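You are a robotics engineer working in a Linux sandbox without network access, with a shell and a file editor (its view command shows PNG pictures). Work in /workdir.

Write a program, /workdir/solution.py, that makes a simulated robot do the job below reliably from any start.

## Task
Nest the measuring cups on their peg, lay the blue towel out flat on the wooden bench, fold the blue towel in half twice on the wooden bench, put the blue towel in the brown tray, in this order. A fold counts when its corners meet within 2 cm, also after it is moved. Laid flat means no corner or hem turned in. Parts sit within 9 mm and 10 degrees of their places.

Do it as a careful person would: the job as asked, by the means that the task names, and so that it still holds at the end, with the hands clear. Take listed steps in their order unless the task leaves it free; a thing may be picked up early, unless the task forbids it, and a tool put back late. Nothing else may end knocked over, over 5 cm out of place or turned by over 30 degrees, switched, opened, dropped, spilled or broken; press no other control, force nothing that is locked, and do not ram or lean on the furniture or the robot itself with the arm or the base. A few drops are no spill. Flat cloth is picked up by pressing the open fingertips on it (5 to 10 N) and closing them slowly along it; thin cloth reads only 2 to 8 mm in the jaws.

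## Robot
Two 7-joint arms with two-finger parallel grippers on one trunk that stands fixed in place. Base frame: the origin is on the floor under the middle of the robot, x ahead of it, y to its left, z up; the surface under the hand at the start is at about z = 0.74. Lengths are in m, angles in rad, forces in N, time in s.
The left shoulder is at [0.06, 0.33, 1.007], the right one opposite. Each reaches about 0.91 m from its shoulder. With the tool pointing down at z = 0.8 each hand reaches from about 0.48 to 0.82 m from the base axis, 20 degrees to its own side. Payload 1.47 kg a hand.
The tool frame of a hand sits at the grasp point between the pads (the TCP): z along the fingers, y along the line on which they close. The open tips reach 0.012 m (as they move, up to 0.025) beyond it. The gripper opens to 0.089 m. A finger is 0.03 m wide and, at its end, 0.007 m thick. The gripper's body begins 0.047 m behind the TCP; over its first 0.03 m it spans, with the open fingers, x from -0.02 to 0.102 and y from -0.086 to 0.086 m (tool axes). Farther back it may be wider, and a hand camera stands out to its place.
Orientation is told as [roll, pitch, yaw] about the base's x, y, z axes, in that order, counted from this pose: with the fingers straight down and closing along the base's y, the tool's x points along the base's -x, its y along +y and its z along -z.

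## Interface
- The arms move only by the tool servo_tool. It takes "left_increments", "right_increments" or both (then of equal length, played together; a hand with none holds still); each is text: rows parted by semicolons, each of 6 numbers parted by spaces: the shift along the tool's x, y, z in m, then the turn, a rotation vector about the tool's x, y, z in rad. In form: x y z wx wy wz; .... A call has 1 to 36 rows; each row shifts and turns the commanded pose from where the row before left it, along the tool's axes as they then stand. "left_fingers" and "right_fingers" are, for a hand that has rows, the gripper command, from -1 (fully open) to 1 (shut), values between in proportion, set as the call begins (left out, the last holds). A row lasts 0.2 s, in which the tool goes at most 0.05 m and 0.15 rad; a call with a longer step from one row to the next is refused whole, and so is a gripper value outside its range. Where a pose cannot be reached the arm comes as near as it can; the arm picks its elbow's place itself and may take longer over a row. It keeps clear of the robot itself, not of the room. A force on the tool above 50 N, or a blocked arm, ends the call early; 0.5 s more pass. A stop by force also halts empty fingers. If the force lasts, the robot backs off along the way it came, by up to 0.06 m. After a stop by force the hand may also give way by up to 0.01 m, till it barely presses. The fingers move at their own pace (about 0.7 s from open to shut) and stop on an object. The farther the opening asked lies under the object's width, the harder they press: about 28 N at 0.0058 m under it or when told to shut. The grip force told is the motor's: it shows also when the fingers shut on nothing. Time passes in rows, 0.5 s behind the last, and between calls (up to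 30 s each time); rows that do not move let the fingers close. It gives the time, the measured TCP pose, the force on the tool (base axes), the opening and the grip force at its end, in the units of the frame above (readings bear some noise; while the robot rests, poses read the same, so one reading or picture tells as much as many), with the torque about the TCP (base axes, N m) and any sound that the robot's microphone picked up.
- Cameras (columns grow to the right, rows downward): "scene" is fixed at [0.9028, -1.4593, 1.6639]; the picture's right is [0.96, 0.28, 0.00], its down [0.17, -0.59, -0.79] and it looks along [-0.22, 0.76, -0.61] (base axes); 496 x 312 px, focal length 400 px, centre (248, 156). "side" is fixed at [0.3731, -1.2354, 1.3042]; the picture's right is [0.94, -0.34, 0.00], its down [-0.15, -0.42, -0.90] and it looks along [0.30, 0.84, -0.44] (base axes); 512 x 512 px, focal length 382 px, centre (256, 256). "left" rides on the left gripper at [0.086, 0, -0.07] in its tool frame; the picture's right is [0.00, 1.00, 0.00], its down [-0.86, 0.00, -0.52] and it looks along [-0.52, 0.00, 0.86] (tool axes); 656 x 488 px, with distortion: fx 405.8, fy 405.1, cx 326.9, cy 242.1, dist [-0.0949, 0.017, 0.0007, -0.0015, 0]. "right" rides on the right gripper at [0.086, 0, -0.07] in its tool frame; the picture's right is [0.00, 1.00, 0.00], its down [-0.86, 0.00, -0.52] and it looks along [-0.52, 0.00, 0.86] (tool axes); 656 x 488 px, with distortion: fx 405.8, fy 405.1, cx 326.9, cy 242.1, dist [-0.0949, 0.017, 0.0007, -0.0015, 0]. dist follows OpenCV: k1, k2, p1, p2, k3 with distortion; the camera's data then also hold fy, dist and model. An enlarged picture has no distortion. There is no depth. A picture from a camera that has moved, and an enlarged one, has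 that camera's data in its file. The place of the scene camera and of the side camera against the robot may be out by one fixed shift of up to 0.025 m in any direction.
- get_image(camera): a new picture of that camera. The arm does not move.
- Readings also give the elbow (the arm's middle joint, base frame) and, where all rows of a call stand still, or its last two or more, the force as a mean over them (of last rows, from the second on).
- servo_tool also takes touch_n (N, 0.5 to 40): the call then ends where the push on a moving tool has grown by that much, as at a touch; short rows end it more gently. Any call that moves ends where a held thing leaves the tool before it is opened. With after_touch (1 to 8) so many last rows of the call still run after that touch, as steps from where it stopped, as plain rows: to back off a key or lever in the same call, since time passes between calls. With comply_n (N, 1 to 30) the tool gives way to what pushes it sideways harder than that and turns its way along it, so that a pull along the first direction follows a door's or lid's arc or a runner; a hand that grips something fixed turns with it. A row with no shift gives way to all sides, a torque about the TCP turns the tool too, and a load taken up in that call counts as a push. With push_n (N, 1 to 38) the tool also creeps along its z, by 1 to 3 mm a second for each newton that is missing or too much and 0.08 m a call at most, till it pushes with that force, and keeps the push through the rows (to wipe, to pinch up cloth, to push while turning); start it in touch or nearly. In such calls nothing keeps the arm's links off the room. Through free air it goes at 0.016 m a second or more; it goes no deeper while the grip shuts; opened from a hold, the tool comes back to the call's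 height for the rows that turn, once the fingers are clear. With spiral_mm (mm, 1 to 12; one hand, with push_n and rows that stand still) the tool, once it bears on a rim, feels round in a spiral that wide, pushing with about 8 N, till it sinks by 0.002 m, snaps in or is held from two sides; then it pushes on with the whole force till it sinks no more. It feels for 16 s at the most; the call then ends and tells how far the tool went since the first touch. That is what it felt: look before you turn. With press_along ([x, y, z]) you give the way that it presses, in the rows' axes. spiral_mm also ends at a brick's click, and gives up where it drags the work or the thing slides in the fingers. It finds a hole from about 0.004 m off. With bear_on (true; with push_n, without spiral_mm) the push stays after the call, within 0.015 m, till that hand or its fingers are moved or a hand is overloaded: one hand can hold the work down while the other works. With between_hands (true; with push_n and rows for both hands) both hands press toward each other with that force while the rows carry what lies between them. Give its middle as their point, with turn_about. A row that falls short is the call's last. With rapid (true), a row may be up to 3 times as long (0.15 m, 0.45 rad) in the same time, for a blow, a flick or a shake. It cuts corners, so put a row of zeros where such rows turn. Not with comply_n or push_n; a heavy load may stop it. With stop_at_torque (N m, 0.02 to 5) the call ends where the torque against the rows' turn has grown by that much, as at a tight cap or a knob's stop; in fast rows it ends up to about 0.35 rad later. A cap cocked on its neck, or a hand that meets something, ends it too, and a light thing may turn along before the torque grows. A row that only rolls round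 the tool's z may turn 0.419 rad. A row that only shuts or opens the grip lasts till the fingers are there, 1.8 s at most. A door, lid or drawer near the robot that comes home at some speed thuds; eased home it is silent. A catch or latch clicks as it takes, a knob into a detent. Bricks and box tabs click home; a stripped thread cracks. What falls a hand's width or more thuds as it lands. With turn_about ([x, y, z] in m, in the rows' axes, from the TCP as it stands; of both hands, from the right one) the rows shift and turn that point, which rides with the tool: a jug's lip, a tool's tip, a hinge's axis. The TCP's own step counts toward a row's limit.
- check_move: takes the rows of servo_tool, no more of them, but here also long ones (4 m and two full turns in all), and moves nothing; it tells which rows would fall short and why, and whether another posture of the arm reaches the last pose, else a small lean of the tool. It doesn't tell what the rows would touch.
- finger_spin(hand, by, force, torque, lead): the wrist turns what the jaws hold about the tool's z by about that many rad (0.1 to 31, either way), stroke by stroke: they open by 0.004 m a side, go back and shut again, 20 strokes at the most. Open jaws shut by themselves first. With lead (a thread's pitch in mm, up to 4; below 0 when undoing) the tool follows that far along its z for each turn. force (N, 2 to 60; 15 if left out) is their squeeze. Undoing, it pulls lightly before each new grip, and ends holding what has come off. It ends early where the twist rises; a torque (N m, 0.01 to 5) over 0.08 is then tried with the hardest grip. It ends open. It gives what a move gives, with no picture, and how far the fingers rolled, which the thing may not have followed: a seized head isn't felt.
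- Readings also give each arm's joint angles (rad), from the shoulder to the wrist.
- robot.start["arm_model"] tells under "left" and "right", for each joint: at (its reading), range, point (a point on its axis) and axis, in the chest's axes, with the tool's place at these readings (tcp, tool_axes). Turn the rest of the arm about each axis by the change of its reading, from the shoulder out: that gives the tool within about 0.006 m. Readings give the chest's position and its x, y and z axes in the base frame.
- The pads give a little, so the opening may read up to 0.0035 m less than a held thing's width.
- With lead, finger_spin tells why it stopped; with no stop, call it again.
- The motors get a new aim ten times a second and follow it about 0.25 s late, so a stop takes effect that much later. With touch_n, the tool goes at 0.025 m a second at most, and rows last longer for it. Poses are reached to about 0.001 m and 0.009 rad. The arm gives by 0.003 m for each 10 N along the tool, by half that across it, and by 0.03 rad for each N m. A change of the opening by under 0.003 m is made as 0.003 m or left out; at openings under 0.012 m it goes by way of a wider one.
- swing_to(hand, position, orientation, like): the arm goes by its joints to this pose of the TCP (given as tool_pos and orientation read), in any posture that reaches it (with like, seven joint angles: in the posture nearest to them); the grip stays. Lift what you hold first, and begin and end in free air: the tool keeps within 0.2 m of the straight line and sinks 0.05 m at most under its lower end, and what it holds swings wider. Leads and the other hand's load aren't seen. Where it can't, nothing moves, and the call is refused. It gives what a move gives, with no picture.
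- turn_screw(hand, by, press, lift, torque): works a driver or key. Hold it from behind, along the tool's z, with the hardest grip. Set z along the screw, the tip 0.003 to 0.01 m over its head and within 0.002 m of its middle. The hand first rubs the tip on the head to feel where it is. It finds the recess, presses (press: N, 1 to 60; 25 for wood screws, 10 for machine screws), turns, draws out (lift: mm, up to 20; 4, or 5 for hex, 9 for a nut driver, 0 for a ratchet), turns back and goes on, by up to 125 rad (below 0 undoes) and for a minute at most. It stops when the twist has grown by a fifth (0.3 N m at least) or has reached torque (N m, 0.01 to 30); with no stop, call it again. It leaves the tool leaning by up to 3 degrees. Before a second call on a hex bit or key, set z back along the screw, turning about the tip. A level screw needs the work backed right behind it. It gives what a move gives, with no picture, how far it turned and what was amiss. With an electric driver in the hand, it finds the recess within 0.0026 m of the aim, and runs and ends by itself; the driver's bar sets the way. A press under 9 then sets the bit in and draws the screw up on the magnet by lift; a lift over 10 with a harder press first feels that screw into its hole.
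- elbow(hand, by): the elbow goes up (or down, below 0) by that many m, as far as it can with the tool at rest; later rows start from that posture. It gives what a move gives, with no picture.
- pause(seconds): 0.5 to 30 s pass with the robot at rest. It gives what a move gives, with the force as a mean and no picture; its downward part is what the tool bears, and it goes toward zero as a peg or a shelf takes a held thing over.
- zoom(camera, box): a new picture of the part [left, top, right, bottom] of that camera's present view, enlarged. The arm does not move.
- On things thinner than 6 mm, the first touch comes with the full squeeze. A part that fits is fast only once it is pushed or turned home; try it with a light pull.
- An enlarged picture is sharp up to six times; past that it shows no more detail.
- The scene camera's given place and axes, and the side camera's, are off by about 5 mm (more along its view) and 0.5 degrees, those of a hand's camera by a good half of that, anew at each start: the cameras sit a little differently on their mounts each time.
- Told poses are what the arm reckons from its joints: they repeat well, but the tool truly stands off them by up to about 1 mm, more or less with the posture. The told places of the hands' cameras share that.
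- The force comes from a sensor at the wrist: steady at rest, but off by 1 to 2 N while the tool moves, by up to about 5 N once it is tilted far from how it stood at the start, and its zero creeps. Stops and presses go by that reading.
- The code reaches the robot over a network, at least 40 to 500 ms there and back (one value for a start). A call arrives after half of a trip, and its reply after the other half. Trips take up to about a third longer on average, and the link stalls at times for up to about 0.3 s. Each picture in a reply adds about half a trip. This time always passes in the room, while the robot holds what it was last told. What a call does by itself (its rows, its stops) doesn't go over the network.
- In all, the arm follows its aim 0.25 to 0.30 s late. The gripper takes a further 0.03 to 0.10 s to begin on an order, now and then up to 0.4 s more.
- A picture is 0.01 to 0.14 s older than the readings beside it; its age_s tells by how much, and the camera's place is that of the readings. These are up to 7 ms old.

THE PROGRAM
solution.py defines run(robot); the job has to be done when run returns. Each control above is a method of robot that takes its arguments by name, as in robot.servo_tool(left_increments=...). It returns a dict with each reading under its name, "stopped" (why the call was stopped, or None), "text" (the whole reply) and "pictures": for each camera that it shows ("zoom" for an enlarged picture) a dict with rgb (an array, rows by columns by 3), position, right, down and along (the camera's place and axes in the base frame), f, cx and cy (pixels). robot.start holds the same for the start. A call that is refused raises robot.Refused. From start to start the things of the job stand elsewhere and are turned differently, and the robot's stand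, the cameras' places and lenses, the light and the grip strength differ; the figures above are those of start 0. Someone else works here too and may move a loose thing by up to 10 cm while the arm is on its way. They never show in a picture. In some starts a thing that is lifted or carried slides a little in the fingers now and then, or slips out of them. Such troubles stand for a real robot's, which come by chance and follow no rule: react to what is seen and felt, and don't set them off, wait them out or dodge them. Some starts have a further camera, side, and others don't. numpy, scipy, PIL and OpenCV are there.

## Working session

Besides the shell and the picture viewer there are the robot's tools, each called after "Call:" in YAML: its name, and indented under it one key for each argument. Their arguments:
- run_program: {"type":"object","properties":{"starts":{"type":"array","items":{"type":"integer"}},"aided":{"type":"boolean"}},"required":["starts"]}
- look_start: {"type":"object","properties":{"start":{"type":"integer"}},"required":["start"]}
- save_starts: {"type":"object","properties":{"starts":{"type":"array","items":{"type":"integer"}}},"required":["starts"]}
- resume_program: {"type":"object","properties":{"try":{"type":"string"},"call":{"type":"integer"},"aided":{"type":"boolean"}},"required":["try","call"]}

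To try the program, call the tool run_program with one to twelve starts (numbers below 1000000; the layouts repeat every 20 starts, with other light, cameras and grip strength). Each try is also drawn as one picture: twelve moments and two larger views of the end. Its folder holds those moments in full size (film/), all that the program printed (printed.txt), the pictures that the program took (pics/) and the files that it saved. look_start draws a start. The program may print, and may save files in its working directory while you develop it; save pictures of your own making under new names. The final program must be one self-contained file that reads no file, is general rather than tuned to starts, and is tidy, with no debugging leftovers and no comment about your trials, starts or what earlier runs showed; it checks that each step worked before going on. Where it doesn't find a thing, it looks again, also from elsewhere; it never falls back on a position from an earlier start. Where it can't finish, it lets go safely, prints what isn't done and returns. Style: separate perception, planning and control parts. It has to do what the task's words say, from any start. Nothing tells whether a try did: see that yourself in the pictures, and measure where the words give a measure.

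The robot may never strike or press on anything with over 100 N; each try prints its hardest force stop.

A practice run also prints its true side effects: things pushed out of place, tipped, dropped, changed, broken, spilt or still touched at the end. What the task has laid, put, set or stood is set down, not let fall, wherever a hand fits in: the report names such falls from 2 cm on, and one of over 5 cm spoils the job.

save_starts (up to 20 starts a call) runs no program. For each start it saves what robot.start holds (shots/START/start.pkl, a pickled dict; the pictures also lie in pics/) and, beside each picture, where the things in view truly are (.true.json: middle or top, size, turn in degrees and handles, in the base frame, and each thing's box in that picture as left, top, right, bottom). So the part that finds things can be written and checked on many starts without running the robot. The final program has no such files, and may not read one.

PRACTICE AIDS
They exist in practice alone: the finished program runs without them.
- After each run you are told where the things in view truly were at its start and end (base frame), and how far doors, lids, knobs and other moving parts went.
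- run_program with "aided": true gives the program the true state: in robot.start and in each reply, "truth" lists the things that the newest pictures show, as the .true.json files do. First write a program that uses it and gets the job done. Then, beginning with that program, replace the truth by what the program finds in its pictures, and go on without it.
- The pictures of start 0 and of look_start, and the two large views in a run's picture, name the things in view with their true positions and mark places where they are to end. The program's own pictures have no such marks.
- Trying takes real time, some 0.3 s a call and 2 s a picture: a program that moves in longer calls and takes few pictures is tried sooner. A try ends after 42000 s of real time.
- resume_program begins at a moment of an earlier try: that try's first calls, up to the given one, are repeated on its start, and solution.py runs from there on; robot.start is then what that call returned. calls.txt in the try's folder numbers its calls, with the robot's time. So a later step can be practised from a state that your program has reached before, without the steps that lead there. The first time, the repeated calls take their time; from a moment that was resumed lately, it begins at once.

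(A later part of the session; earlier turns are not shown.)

View /workdir/tmp/a.png

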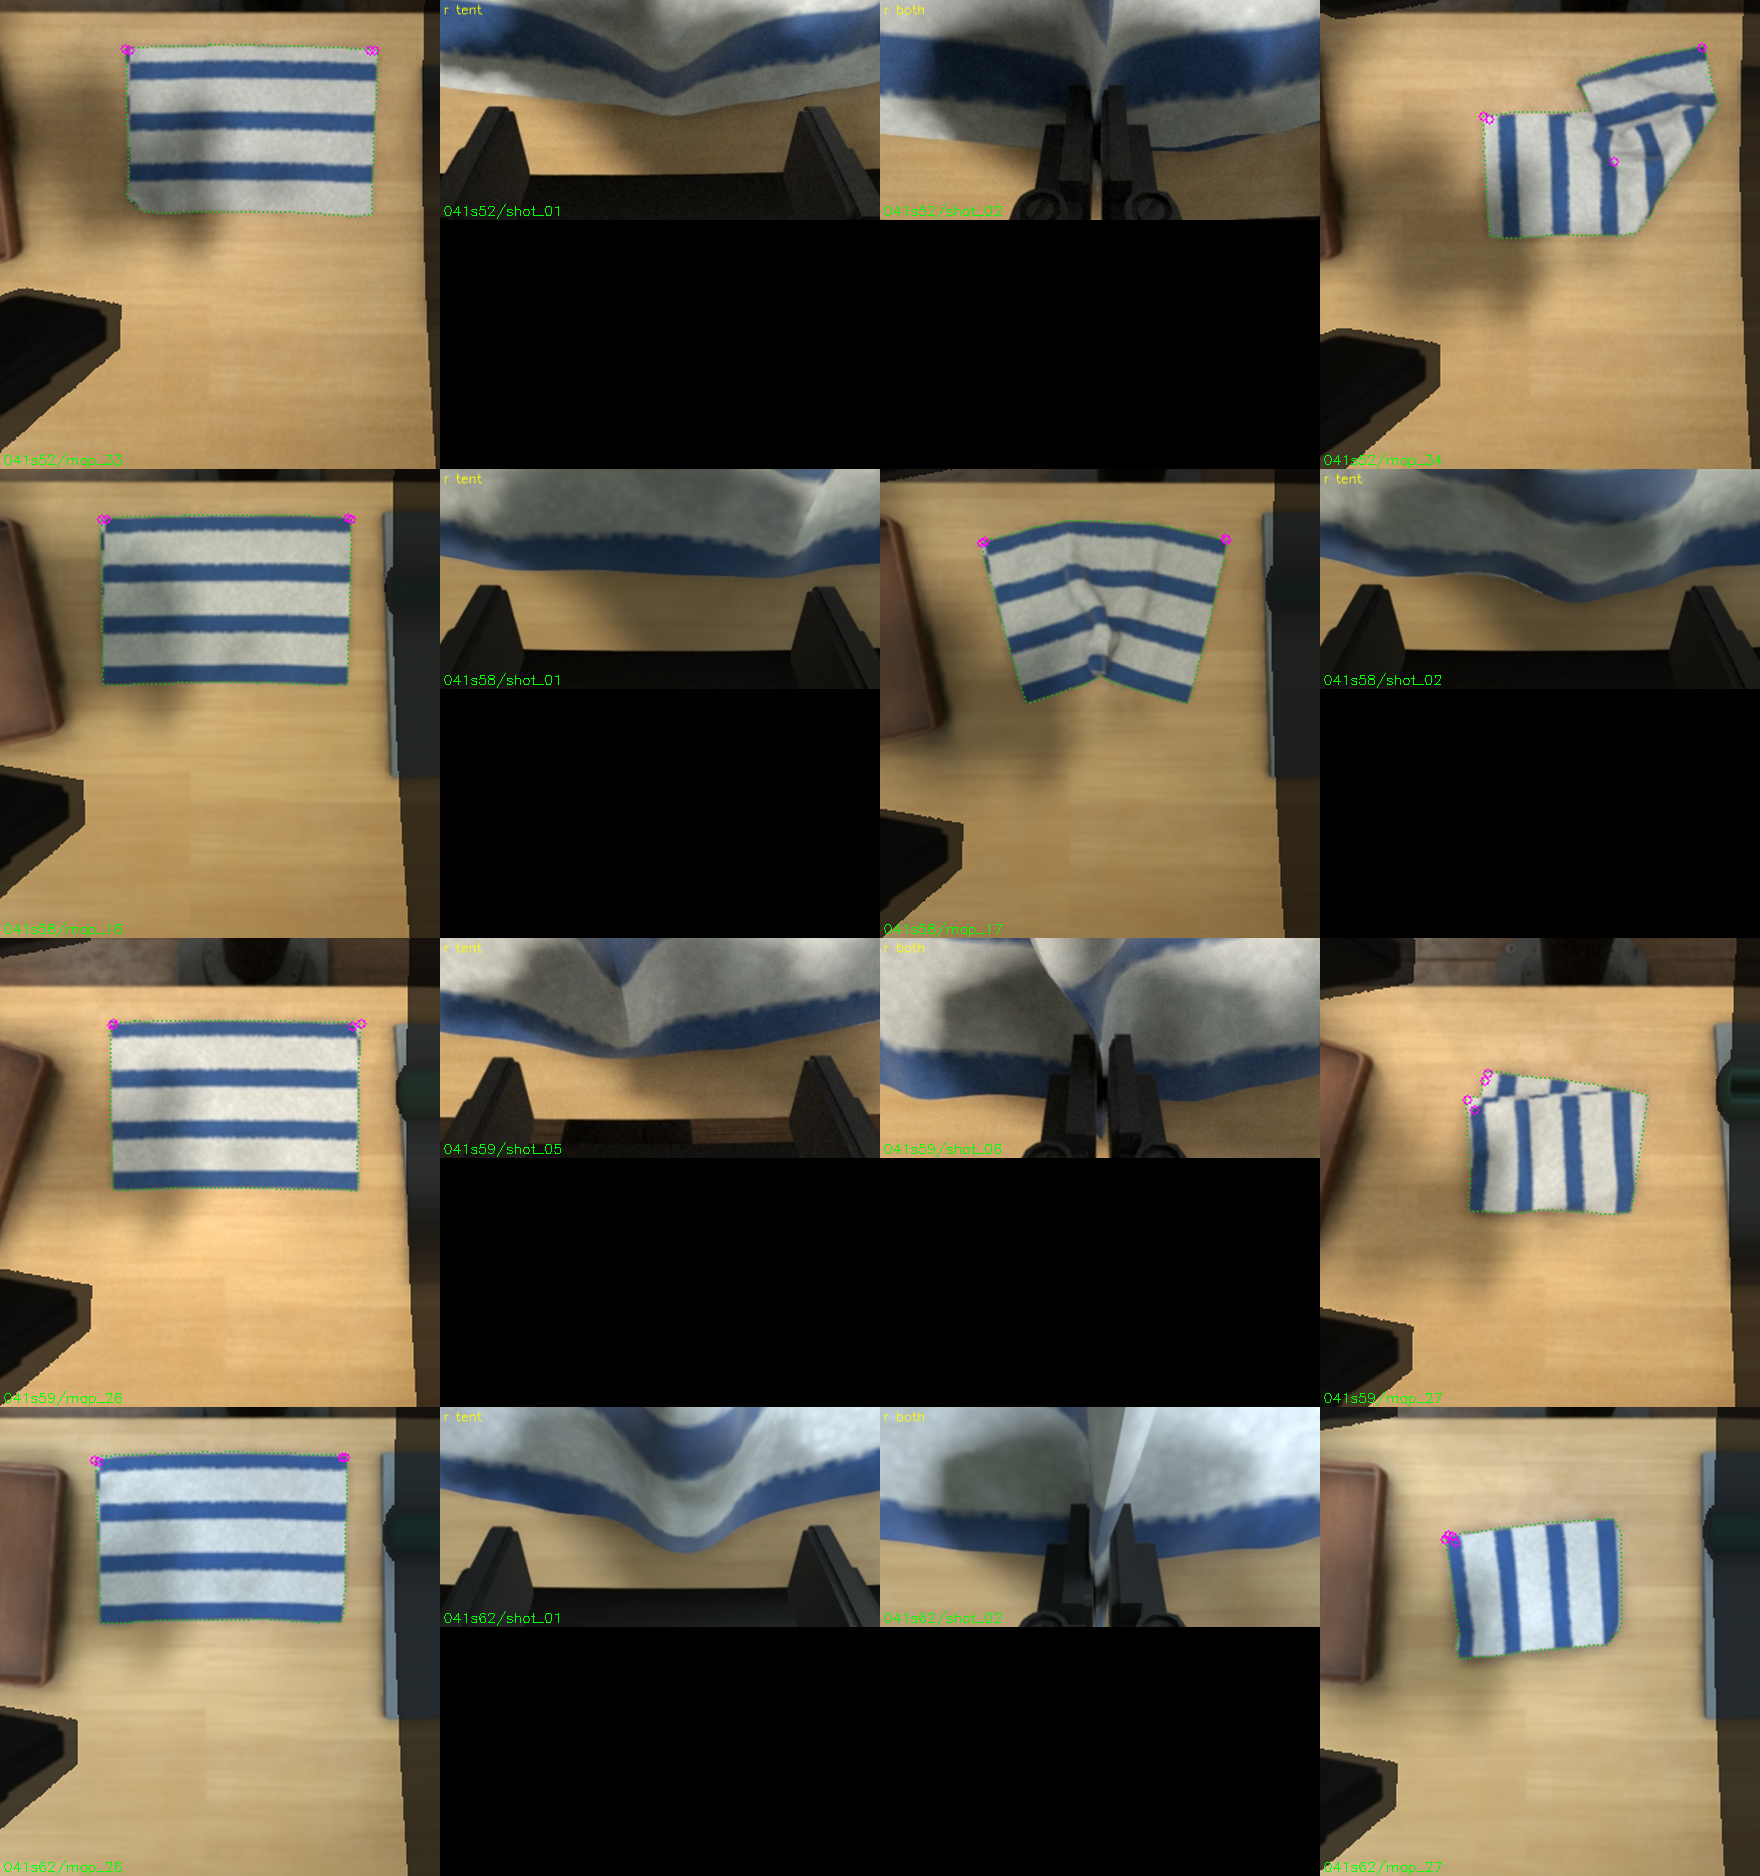

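```bash
cd /workdir && wc -l src/* dev/*.py && cat src/70_toweljob*
```

```text
   131 src/00_head.py
   253 src/20_vision.py
   242 src/30_cups.py
   104 src/35_bench.py
   228 src/37_towel.py
   138 src/40_plan.py
   173 src/42_plan_cups.py
   325 src/44_plan_towel.py
   179 src/50_control.py
   244 src/60_cupjob.py
   434 src/70_toweljob.py
    70 src/90_run.py
    45 dev/base.py
    16 dev/callpic.py
    28 dev/colours.py
    20 dev/colours2.py
    23 dev/cupdata.py
    45 dev/dbg.py
    11 dev/dups.py
     0 dev/empty.py
    14 dev/exp1.py
    32 dev/exp2.py
    24 dev/exp3.py
    34 dev/exp4.py
    27 dev/exp5.py
    21 dev/exp6.py
    48 dev/exp_common.py
    46 dev/fake.py
    42 dev/fit_dims.py
    51 dev/fit_fingers.py
     1 dev/force.py
    12 dev/fsheet.py
    23 dev/kin.py
    11 dev/lookpic.py
    10 dev/offline.py
   173 dev/old_control.py
    84 dev/proto_fold.py
    12 dev/run_cups.py
    30 dev/run_e1.py
    38 dev/run_e2.py
     6 dev/run_e3.py
    32 dev/run_e4.py
    19 dev/run_e5.py
    64 dev/run_e6.py
    99 dev/run_e7.py
     8 dev/run_t1.py
    16 dev/run_t2.py
    38 dev/run_t3.py
    39 dev/run_t4.py
    56 dev/run_t5.py
    21 dev/run_t6.py
    15 dev/shotpic.py
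     3 dev/stack.py
     9 dev/t1.py
    13 dev/t2.py
     6 dev/t3.py
     9 dev/t4.py
    15 dev/t5.py
    10 dev/t6.py
    21 dev/t7.py
    15 dev/t8.py
    13 dev/t9.py
    16 dev/test_cups.py
    15 dev/test_grasp.py
    23 dev/test_mount.py
     9 dev/test_mount2.py
    25 dev/test_rect.py
   129 dev/towel_dbg.py
    11 dev/towelviz.py
     6 dev/truth.py
     7 dev/wsheet.py
    20 dev/zoommap.py
  4230 total


# ----------------------------------------------------------------------------
# Control: handling cloth
# ----------------------------------------------------------------------------
class ClothHands:
    """Looks at the towel, pinches it and carries it; held tells which hand has which pinch."""

    def __init__(self, arms, eyes, scene):
        self.arms, self.eyes, self.scene, self.models = arms, eyes, scene, arms.model
        self.held = {}

    def tips(self, hand):
        return self.arms.pose(hand).apply(SHUT_TIPS)

    def span(self):
        return float(np.linalg.norm(self.tips("left") - self.tips("right")))

    def view(self, target):
        """A view from over a point of the bench."""
        self.arms.lift(HANDS)
        self.arms.reach({"right": overhead(self.models["right"], target), "left": rest_pose("left")},
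                        {hand: FULL_OPENING for hand in HANDS})
        view = self.eyes.look("right")
        view.hide(self.scene.parts)
        return view

    def look(self, target):
        """A map of the towel about a point, from a second place too if a part is out of sight."""
        views = [self.view(target)]
        towel = TowelMap(views, self.scene)
        if towel.found and len(towel.hidden()) > 60:
            towel = TowelMap(views + [self.view((towel.hidden().mean(0) + towel.middle) / 2)], self.scene)
        record(self, towel)  # DBG
        return towel

    def curls(self, quad):
        """For the near and then the far corners of the flat towel, how much of the tip is raised or turned in."""
        curls = []
        for ends in ((1, 2), (0, 3)):
            self.arms.reach({hand: sidelong(self.models[hand], quad.corners[k]) for hand, k in zip(HANDS, ends)})
            curls += [quad.shortfall(k, [self.eyes.look(hand)], ANY_CLOTH) for hand, k in zip(HANDS, ends)]
        tell_curls(self, quad, curls)  # DBG
        return curls

    def lane_is_covered(self):
        """Whether the fixed camera shows the towel lying well up the lane."""
        view = self.eyes.overview(Rectangle(self.scene.in_lane(0.54), 0.0, (0.1, 0.2)))
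        return cloth_share(view, Rectangle(self.scene.in_lane(0.24), 0.0, (0.08, 0.22))) > 0.5

    def has(self, hand):
        return hand in self.held and self.arms.opening(hand) > 0.0007

    def holds(self):
        return all(self.has(hand) for hand in self.held)

    def is_clean(self, hand, thickest=0.008):
        """Whether the jaws hold a plain ridge; a thinner or a bunched one may slip out."""
        return 0.0018 < self.arms.opening(hand) < thickest

    def hover(self, pinches):
        """Brings the open fingertips low over the cloth; False if the hands do not get there."""
        goals = {hand: rest_pose(hand) for hand in ("right", "left")}
        goals.update({pinch.hand: pinch.pose.moved(0.11 * UP) for pinch in pinches})
        return self.arms.reach(goals, {pinch.hand: pinch.opening for pinch in pinches})

    def set_on(self, pinches, push):
        """Presses the open fingertips on the cloth."""
        self.arms.follow({pinch.hand: [pinch.pose.moved(0.04 * UP)] for pinch in pinches}, speed=0.12,
                         openings={pinch.hand: pinch.opening for pinch in pinches})
        self.arms.follow({pinch.hand: [pinch.pose.moved(0.007 * UP)] for pinch in pinches}, speed=0.06)
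        self.arms.grip({pinch.hand: pinch.opening for pinch in pinches}, rows=4, push_n=push)
        self.held.update({pinch.hand: pinch for pinch in pinches})

    def gather(self, pinches):
        """Presses the open fingertips on the cloth and shuts them slowly along it."""
        self.set_on(pinches, 8)
        for opening in (0.037, 0.028, 0.019, 0.012):
            self.arms.grip({pinch.hand: opening for pinch in pinches}, push_n=8)
        self.arms.grip({pinch.hand: 0.0 for pinch in pinches}, rows=3, push_n=3)

    def pinch(self, pinches):
        """Pinches the cloth with one hand or two; True if every hand has some."""
        if not self.hover(pinches):
            log('  not reached')  # DBG
            return False
        self.gather(pinches)
        self.arms.shift({pinch.hand: 0.012 * UP for pinch in pinches}, speed=0.1)
        log('  PINCH', {pinch.hand: self.arms.opening(pinch.hand) for pinch in pinches}, [self.arms.state[pinch.hand + '_gripper_force'] for pinch in pinches])  # DBG
        return self.holds()

    def lower(self, height, shift=(0.0, 0.0), **options):
        """Brings the hands that hold down to this height over the bench."""
        return self.arms.shift({hand: at_height(shift, min(BENCH_Z + height - self.tips(hand)[2], 0.0)) for hand in self.held}, **options)

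    def let_go(self, opening=0.035):
        """Opens the hands that hold and lifts them; what they hold up is set down first."""
        if self.held:
            if max(self.tips(hand)[2] for hand in self.held) > BENCH_Z + 0.06:
                self.lower(0.11)
                self.lower(0.02, touch_n=4)
            self.arms.grip({hand: opening for hand in self.held})
            self.arms.lift(self.held)
        self.held = {}

    def set_down(self):
        """Lets go over the bench, so that nothing can slide into the gap."""
        short = max([self.scene.edge - self.tips(hand)[0] for hand in self.held], default=0.0)
        if short > 0:
            self.arms.shift({hand: np.array([short + 0.08, 0.0, 0.01]) for hand in self.held}, speed=0.1)
        self.let_go()

    def run_through(self, stations, **options):
        """Carries the cloth through these poses, on past a stop where it slips from a hand; True if they get there."""
        def distance(station):
            return max(self.arms.pose(hand).distance_to(pose) for hand, pose in station.items())

        for _ in range(3):
            self.arms.follow({hand: [station[hand] for station in stations] for hand in stations[0]}, **options)
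            if "left the tool" not in (self.arms.state["stopped"] or ""):
                break
            stations = stations[stations.index(min(stations, key=distance)) + 1:] or stations[-1:]
        return distance(stations[-1]) < 0.04

    def stretch(self, longest):
        """Draws the towel taut between the hands; gives the span."""
        apart = unit(self.tips("left") - self.tips("right"))
        self.arms.shift({hand: SIDE[hand] * apart * (longest - self.span()) / 2 for hand in HANDS}, speed=0.025, touch_n=3)
        log('  SPAN', round(self.span(), 3), 'of', round(longest, 3), self.arms.force('left'), self.arms.force('right'))  # DBG
        self.arms.robot.towel()  # DBG
        return self.span()


# ----------------------------------------------------------------------------
# Control: laying the towel flat
# ----------------------------------------------------------------------------
class Spreading:
    """Lifts the towel by two spots of an edge and lays it down the lane; each go shows more, the last a whole hem."""

    def __init__(self, hands):
        self.hands, self.arms, self.scene, self.models = hands, hands.arms, hands.scene, hands.models
        self.missed = []  # the spots at which pinches have got nothing since the towel was last laid
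        self.hems = []  # the hems that are still to be smoothed: True for the far one
        self.retries = 0  # how often it has been taken up again though it lay spread

    def is_done(self, towel):
        """Whether the towel lies flat and free; the measures are eased a little after several retries."""
        slack = max(0.002 * (self.retries - 3), 0.0)
        return (not self.hems and towel.quad.is_flat(min(slack, 0.01)) and self.scene.tray.gap(towel.outline).min() > 0
                and max(self.hands.curls(towel.quad)) < 0.015 + slack)

    def step(self, towel):
        """One go at the towel."""
        if self.hems and (towel.quad.has_far_hem() if self.hems[0] else towel.quad.is_flat(0.01)):
            return self.smooth(towel.quad, self.hems.pop(0))
        wish = ("far", "near", "edge")[self.retries % 3] if towel.is_spread else "near"
        self.hems, self.retries = [], self.retries + towel.is_spread
        t = time.time()  # DBG
        plan = len(self.missed) < 6 and plan_spread(self.models, self.scene, towel, self.missed, wish)
        tell_plan(self, towel, plan, time.time() - t)  # DBG
        if plan:
            self.spread(*plan, towel.area > 0.62 * TOWEL_LENGTH * TOWEL_WIDTH)
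        else:
            self.trail(towel)
        self.hands.set_down()

    def take(self, pinches):
        """Pinches the cloth and notes where that fails."""
        taken = self.hands.pinch(pinches)
        self.missed = [] if taken else self.missed + [pinch.hold.spot for pinch in pinches if not self.hands.has(pinch.hand)]
        return taken

    def trail(self, towel):
        """Hangs the towel from one hand and draws it out in the lane."""
        holds = [ClothHold(point + (FLAP + PINCH / 2) * way, normal(way), way) for point, way in towel.tips]
        holds += [ClothHold(towel.middle, normal(way), way) for way in np.eye(2)]
        holds.sort(key=lambda hold: sum(np.linalg.norm(hold.spot - spot) < 0.025 for spot in self.missed))
        pinch = next((pinch for hold in holds for hand in (HANDS if hold.spot[1] > -0.05 else HANDS[::-1])
                      for pinch in pinches(self.models[hand], hand, self.scene, hold)), None)
        log('ACTION trail', pinch and truth_of(self.hands, pinch.hold.spot))  # DBG
        if pinch and self.take([pinch]):
            way = [{pinch.hand: holding_pose(self.models[pinch.hand], *point, (0.0, -SIDE[pinch.hand]))}
                   for point in plan_trail(self.scene)]
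            self.arms.shift({pinch.hand: 0.2 * UP})
            self.arms.travel(way[0])
            self.arms.pause(1.0)
            self.hands.run_through(way[1:], speed=0.2)

    def spread(self, pair, lift, was_open):
        """Hangs the towel from two pinches and lays it down.

        A hem is let go beyond the bench's edge, which later wipes it flat, if enough cloth lies on the bench to bear it.
        """
        hands, inset = self.hands, FLAP + PINCH / 2
        if not (self.take(pair) and hands.run_through(lift)):
            return
        span = hands.stretch(TOWEL_WIDTH - 2 * INSET * is_hem(pair)) - 0.002 if hands.holds() else hands.span()
        span = min(span, self.scene.lane_width - 0.07)
        bed = plan_bed(self.scene, pair, span)
        body, depth = trails_away(pair) * bed.axes[0], bed.size[0]
        if is_hem(pair) and hands.holds():
            way = plan_laying(self.models, pair, span, bed, bed.middle + 0.21 * body, self.scene.over_gap, -0.5 * body)
            if hands.run_through(way, speed=0.2) and (was_open and hands.holds() or hands.lane_is_covered()):
                tell_cover(hands, was_open)  # DBG
                self.hems = [True, False]
                hands.let_go()
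        elif hands.run_through(plan_laying(self.models, pair, span, bed, bed.middle + (depth / 2 + 0.03) * body,
                                           bed.middle - (depth / 2 - inset) * body), speed=0.2):
            hands.lower(0.004, (FLAP + 0.006) * body, speed=0.06)
            self.arms.grip({hand: 0.0 for hand in HANDS}, rows=2, push_n=6)
            self.arms.shift({hand: at_height(-(FLAP + 0.012) * body, 0.0) for hand in HANDS}, speed=0.06, push_n=6)

    def smooth(self, quad, far):
        """Strokes both corners of a hem flat and draws them into place under the fingertips."""
        arms, shut = self.arms, {hand: 0.0 for hand in HANDS}
        moves = plan_smoothing(self.models, self.scene, quad, far)
        log('ACTION smooth', 'far' if far else 'near', [np.round(m[2][:2] * 1000) for m in moves.values()])  # DBG
        if arms.reach({hand: pose.moved(0.09 * UP - 0.035 * out) for hand, (pose, out, _) in moves.items()}, shut):
            arms.follow({hand: [pose.moved(0.03 * UP - 0.035 * out), pose.moved(0.007 * UP - 0.035 * out), pose.moved(0.007 * UP)]
                         for hand, (pose, out, _) in moves.items()}, speed=0.1)
            arms.grip(shut, rows=5, push_n=5)
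            arms.shift({hand: shift for hand, (_, _, shift) in moves.items()}, speed=0.05, push_n=5)
        self.arms.lift(HANDS)


# ----------------------------------------------------------------------------
# Control: folding the towel and putting it away
# ----------------------------------------------------------------------------
class Folding:
    """Folds the towel by lifting it along its middle and laying it down doubled; then draws it into the tray."""

    def __init__(self, hands):
        self.hands, self.arms, self.scene, self.models = hands, hands.arms, hands.scene, hands.models

    @staticmethod
    def pair(ends, insets, sides, openings):
        """Pinches at both ends of a line, the left hand's first."""
        line = unit(ends[1] - ends[0])
        return [Pinch(hand, ClothHold(end + SIDE[hand] * inset * line, SIDE[hand] * line, normal(line)), side, opening)
                for hand, end, inset, side, opening in zip(HANDS, ends, insets, sides, openings)]

    def first(self, quad):
        """Folds the flat towel; like the next steps, it gives the place where the towel should then lie."""
        log('ACTION fold1')  # DBG
        pair = self.pair(quad.middles[[0, 2]], (INSET, INSET), (1, 1), (PINCH, PINCH))
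        if self.hands.pinch(pair) and all(self.hands.is_clean(hand) for hand in HANDS):
            self.lay(pair, TOWEL_LENGTH / 2, 0.055)
        self.hands.set_down()
        return self.scene.in_lane(0.055 + TOWEL_LENGTH / 4)

    def second(self, quad):
        """Lifts the first fold at its middle, which raises both layers into a ridge that the other hand clasps."""
        hands, arms = self.hands, self.arms
        log('ACTION fold2')  # DBG
        closed, loose = pair = self.pair(quad.middles[[3, 1]] + [0.0, 0.0015], (INSET, 0.03), (-1, 1), (PINCH, 0.085))
        if hands.hover(pair):
            arms.follow({pinch.hand: [pinch.pose.moved(0.05 * UP)] for pinch in pair}, speed=0.12)
            measure(hands, pair, 'before')  # DBG
            if any(self.gather(closed) for _ in range(2)):
                arms.shift({closed.hand: at_height(0.018 * closed.hold.along, 0.08)}, speed=0.1)
                shot(hands, 'tent', ['right'])  # DBG
                measure(hands, pair, 'tent')  # DBG
                if any(self.clasp(loose, height) for height in (0.007, 0.012, 0.017)) and hands.holds():
                    shot(hands, 'both', ['right'])  # DBG
                    measure(hands, pair, 'both')  # DBG
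                    self.lay(pair, TOWEL_WIDTH / 2, 0.14)
        hands.set_down()
        return self.scene.in_lane(0.14 + TOWEL_WIDTH / 4)

    def gather(self, pinch):
        if pinch.hand in self.hands.held:
            self.arms.grip({pinch.hand: pinch.opening})
        self.hands.gather([pinch])
        log('  CLOSED', self.arms.opening(pinch.hand))  # DBG
        return self.hands.is_clean(pinch.hand)

    def clasp(self, pinch, height):
        """Shuts the fingers on a standing ridge, with their tips so high over the bench."""
        self.arms.move(pinch.hand, tips_pose(pinch.hold.spot, height, pinch.side * pinch.hold.along), pinch.opening, speed=0.1)
        self.hands.held[pinch.hand] = pinch
        for opening, rows in ((0.05, 1), (0.02, 1), (0.0, 2)):
            self.arms.grip({pinch.hand: opening}, rows=rows)
        log('  CLASP', self.arms.opening(pinch.hand))  # DBG
        return self.hands.is_clean(pinch.hand, 0.0062)

    def lay(self, pair, length, tail):
        """Lifts the pinched towel and lays it down doubled, so long, with its ends so far from the bench's edge."""
        hands, way = self.hands, self.scene.bed.axes[0]
        drop, span = length - PINCH / 2, hands.span() - 0.003
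        middle, across = (pair[0].hold.spot + pair[1].hold.spot) / 2, heading(pair[1].hold.along)
        stations = plan_doubling(self.models, self.scene, pair, span, drop, tail + drop)
        lift = [station(self.models, pair, middle, height, span, across) for height in (0.09, drop + 0.04)]
        halfway = station(self.models, pair, (middle + self.scene.over_gap) / 2, drop + 0.04, span, (across + np.pi / 2) / 2, -0.2 * way)
        if hands.run_through(lift, speed=0.12) and hands.holds() and hands.run_through([halfway, stations[0]], speed=0.12):
            self.arms.pause(1.0)
            peek(hands, 'hang')  # DBG
            if hands.holds() and hands.run_through(stations[1:], speed=0.1):
                peek(hands, 'laid')  # DBG
                self.arms.grip({hand: 0.04 for hand in HANDS})
                self.arms.shift({hand: at_height(0.035 * way, 0.01) for hand in HANDS}, speed=0.08)
                hands.let_go(0.04)

    def put_away(self, quad):
        """Scoops up the middle of the last fold and draws the towel after it into the tray."""
        hands, arms, tray = self.hands, self.arms, self.scene.tray
        edge = unit(quad.corners[0] - quad.corners[3])
        way = -normal(edge)
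        pinch = Pinch("right", ClothHold(quad.middles[3] - 0.0075 * way, edge, -way), 1, 0.045, -0.22 * way)
        log('ACTION carry', pinch.hold.spot, way)  # DBG
        if hands.hover([pinch]):
            hands.set_on([pinch], 5)
            for opening, rows in ((0.03, 1), (0.016, 1), (0.0, 3)):
                shift = at_height(-np.cos(pinch.lean) * way * (arms.opening("right") - opening) / 2, 0.0)
                arms.follow({"right": [arms.aim["right"].moved(shift)] * rows}, openings={"right": opening}, push_n=5)
            arms.shift({"right": 0.02 * UP}, speed=0.1)
            log('  SCOOP', arms.opening('right'))  # DBG
            shot(hands, 'scooped', ['right'])  # DBG
            if hands.is_clean("right"):
                hands.run_through([{"right": pinch.carried(self.models["right"], xy, height, angle + np.pi / 2, -0.3 * direction(angle))}
                                   for xy, height, angle in plan_drag(hands.tips("right")[:2], way, tray)], speed=0.08)
                peek(hands, 'dragged')  # DBG
                arms.grip({"right": 0.03})
                arms.shift({"right": at_height(-0.012 * tray.axes[1], 0.015)}, speed=0.08)
        hands.let_go(0.03)
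        return tray.middle


class TowelJob:
    """Takes the towel through its steps and looks at each result; where one has gone wrong it begins anew."""

    ATTEMPTS, GOES = 6, 30
    TRAY_SEARCH = [(0.45, -0.45), (0.65, -0.35), (0.35, -0.25), (0.5, -0.65)]

    def __init__(self, hands):
        self.hands, self.arms, self.scene = hands, hands.arms, hands.scene
        self.folding = Folding(hands)
        self.done = 0  # how many of the four steps stand
        self.shoved = 0.0  # how far the tray has been pushed to the left

    def run(self):
        for attempt in range(self.ATTEMPTS):
            self.clear_lane()
            log('ATTEMPT', attempt, 'lane %.3f width %.3f' % (self.scene.lane, self.scene.lane_width), self.scene.bed.middle, self.scene.bed.angle)  # DBG
            self.attempt(0.001 * attempt)
            if self.done in (0, 4):
                break
        if self.shoved:
            self.shove(-self.shoved)

    def attempt(self, slack):
        """Goes through the steps as far as they work; one that leaves the towel's shape as it was is tried again."""
        steps = [self.folding.first, self.folding.second, self.put_away]
        towel, failures = self.lay_flat(), 0
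        self.done = int(towel is not None)
        top_hem = towel and towel.near_hem()
        while towel and self.done < 4 and failures < 3:
            FOLDED[0] = self.done  # DBG
            towel = self.find(steps[self.done - 1](towel.quad))
            if towel: check(self, towel, top_hem, self.stage(towel, top_hem, slack))  # DBG
            stage = self.stage(towel, top_hem, slack) if towel else 0
            stage = forced(self, stage, slack)  # DBG
            if stage == self.done + 1:
                self.done += 1
            elif stage == self.done:
                failures += 1
            else:
                break

    @staticmethod
    def stage(towel, top_hem, slack):
        """How many steps the towel's shape shows to be done, with so much slack in the measures.

        The hems differ in colour, so the top layer's shows whether its corners meet those under it.
        """
        def meet(corners, within):
            return max(quad.shortfall(k, towel.views, top_hem) for k in corners) < within + slack

        quad = towel.quad
        if quad.is_quarter(slack + 0.004, turned=True) and meet([1], 0.018) and towel.tray_around() > 0.8:
            return 4
        if quad.is_quarter(slack) and meet([2], 0.015):
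            return 3
        if quad.is_half(slack) and meet([1, 2], 0.015):
            return 2
        return int(quad.is_flat(slack))

    def lay_flat(self):
        """The map of the towel once it lies flat, or None."""
        spreading = Spreading(self.hands)
        FOLDED[0] = 0  # DBG
        for _ in range(self.GOES):
            towel = self.find(self.scene.bed.middle)
            if towel and towel.is_spread: corner_errors(self.arms.robot, towel.quad)  # DBG
            if not towel or spreading.is_done(towel):
                return towel
            spreading.step(towel)
        return None

    def put_away(self, quad):
        return self.folding.put_away(quad) if self.find_tray() else quad.corners.mean(0)

    def find(self, target):
        """A map of the towel, which is sought about this point first; None if it is nowhere on the bench."""
        for place in [target, self.scene.bed.middle, self.scene.tray.middle, (0.7, self.scene.lane), (0.35, self.scene.lane)]:
            towel = self.hands.look(np.asarray(place))
            if towel.found:
                return towel
        return None

    def find_tray(self):
        tray = self.hands.eyes.seek("right", find_tray, [self.scene.tray.middle] + self.TRAY_SEARCH)
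        if tray:
            log('TRAY', tray.middle, round(tray.angle, 3), tray_truth(self.arms.robot))  # DBG
            self.scene.note_tray(tray)
        return tray is not None

    def clear_lane(self):
        """Pushes the tray aside for the while if the lane is too narrow."""
        for _ in range(2):
            if self.scene.lane_width < LANE - 0.012:
                before = self.scene.tray.middle[1]
                self.shove(self.scene.lane_width - LANE - 0.015)
                self.find_tray()
                self.shoved += self.scene.tray.middle[1] - before

    def shove(self, by):
        start, end = plan_shove(self.arms.model["right"], self.scene.tray, by)
        log('ACTION shove', by)  # DBG
        if self.arms.reach({"right": start.moved(0.1 * UP)}, {"right": FULL_OPENING}):
            self.arms.move("right", start.moved(0.035 * UP))
            if self.arms.move("right", start, touch_n=5):
                self.arms.move("right", end, touch_n=15)
                self.arms.move("right", self.arms.aim["right"].toward(start, 0.1))
        self.arms.lift(["right"])
```

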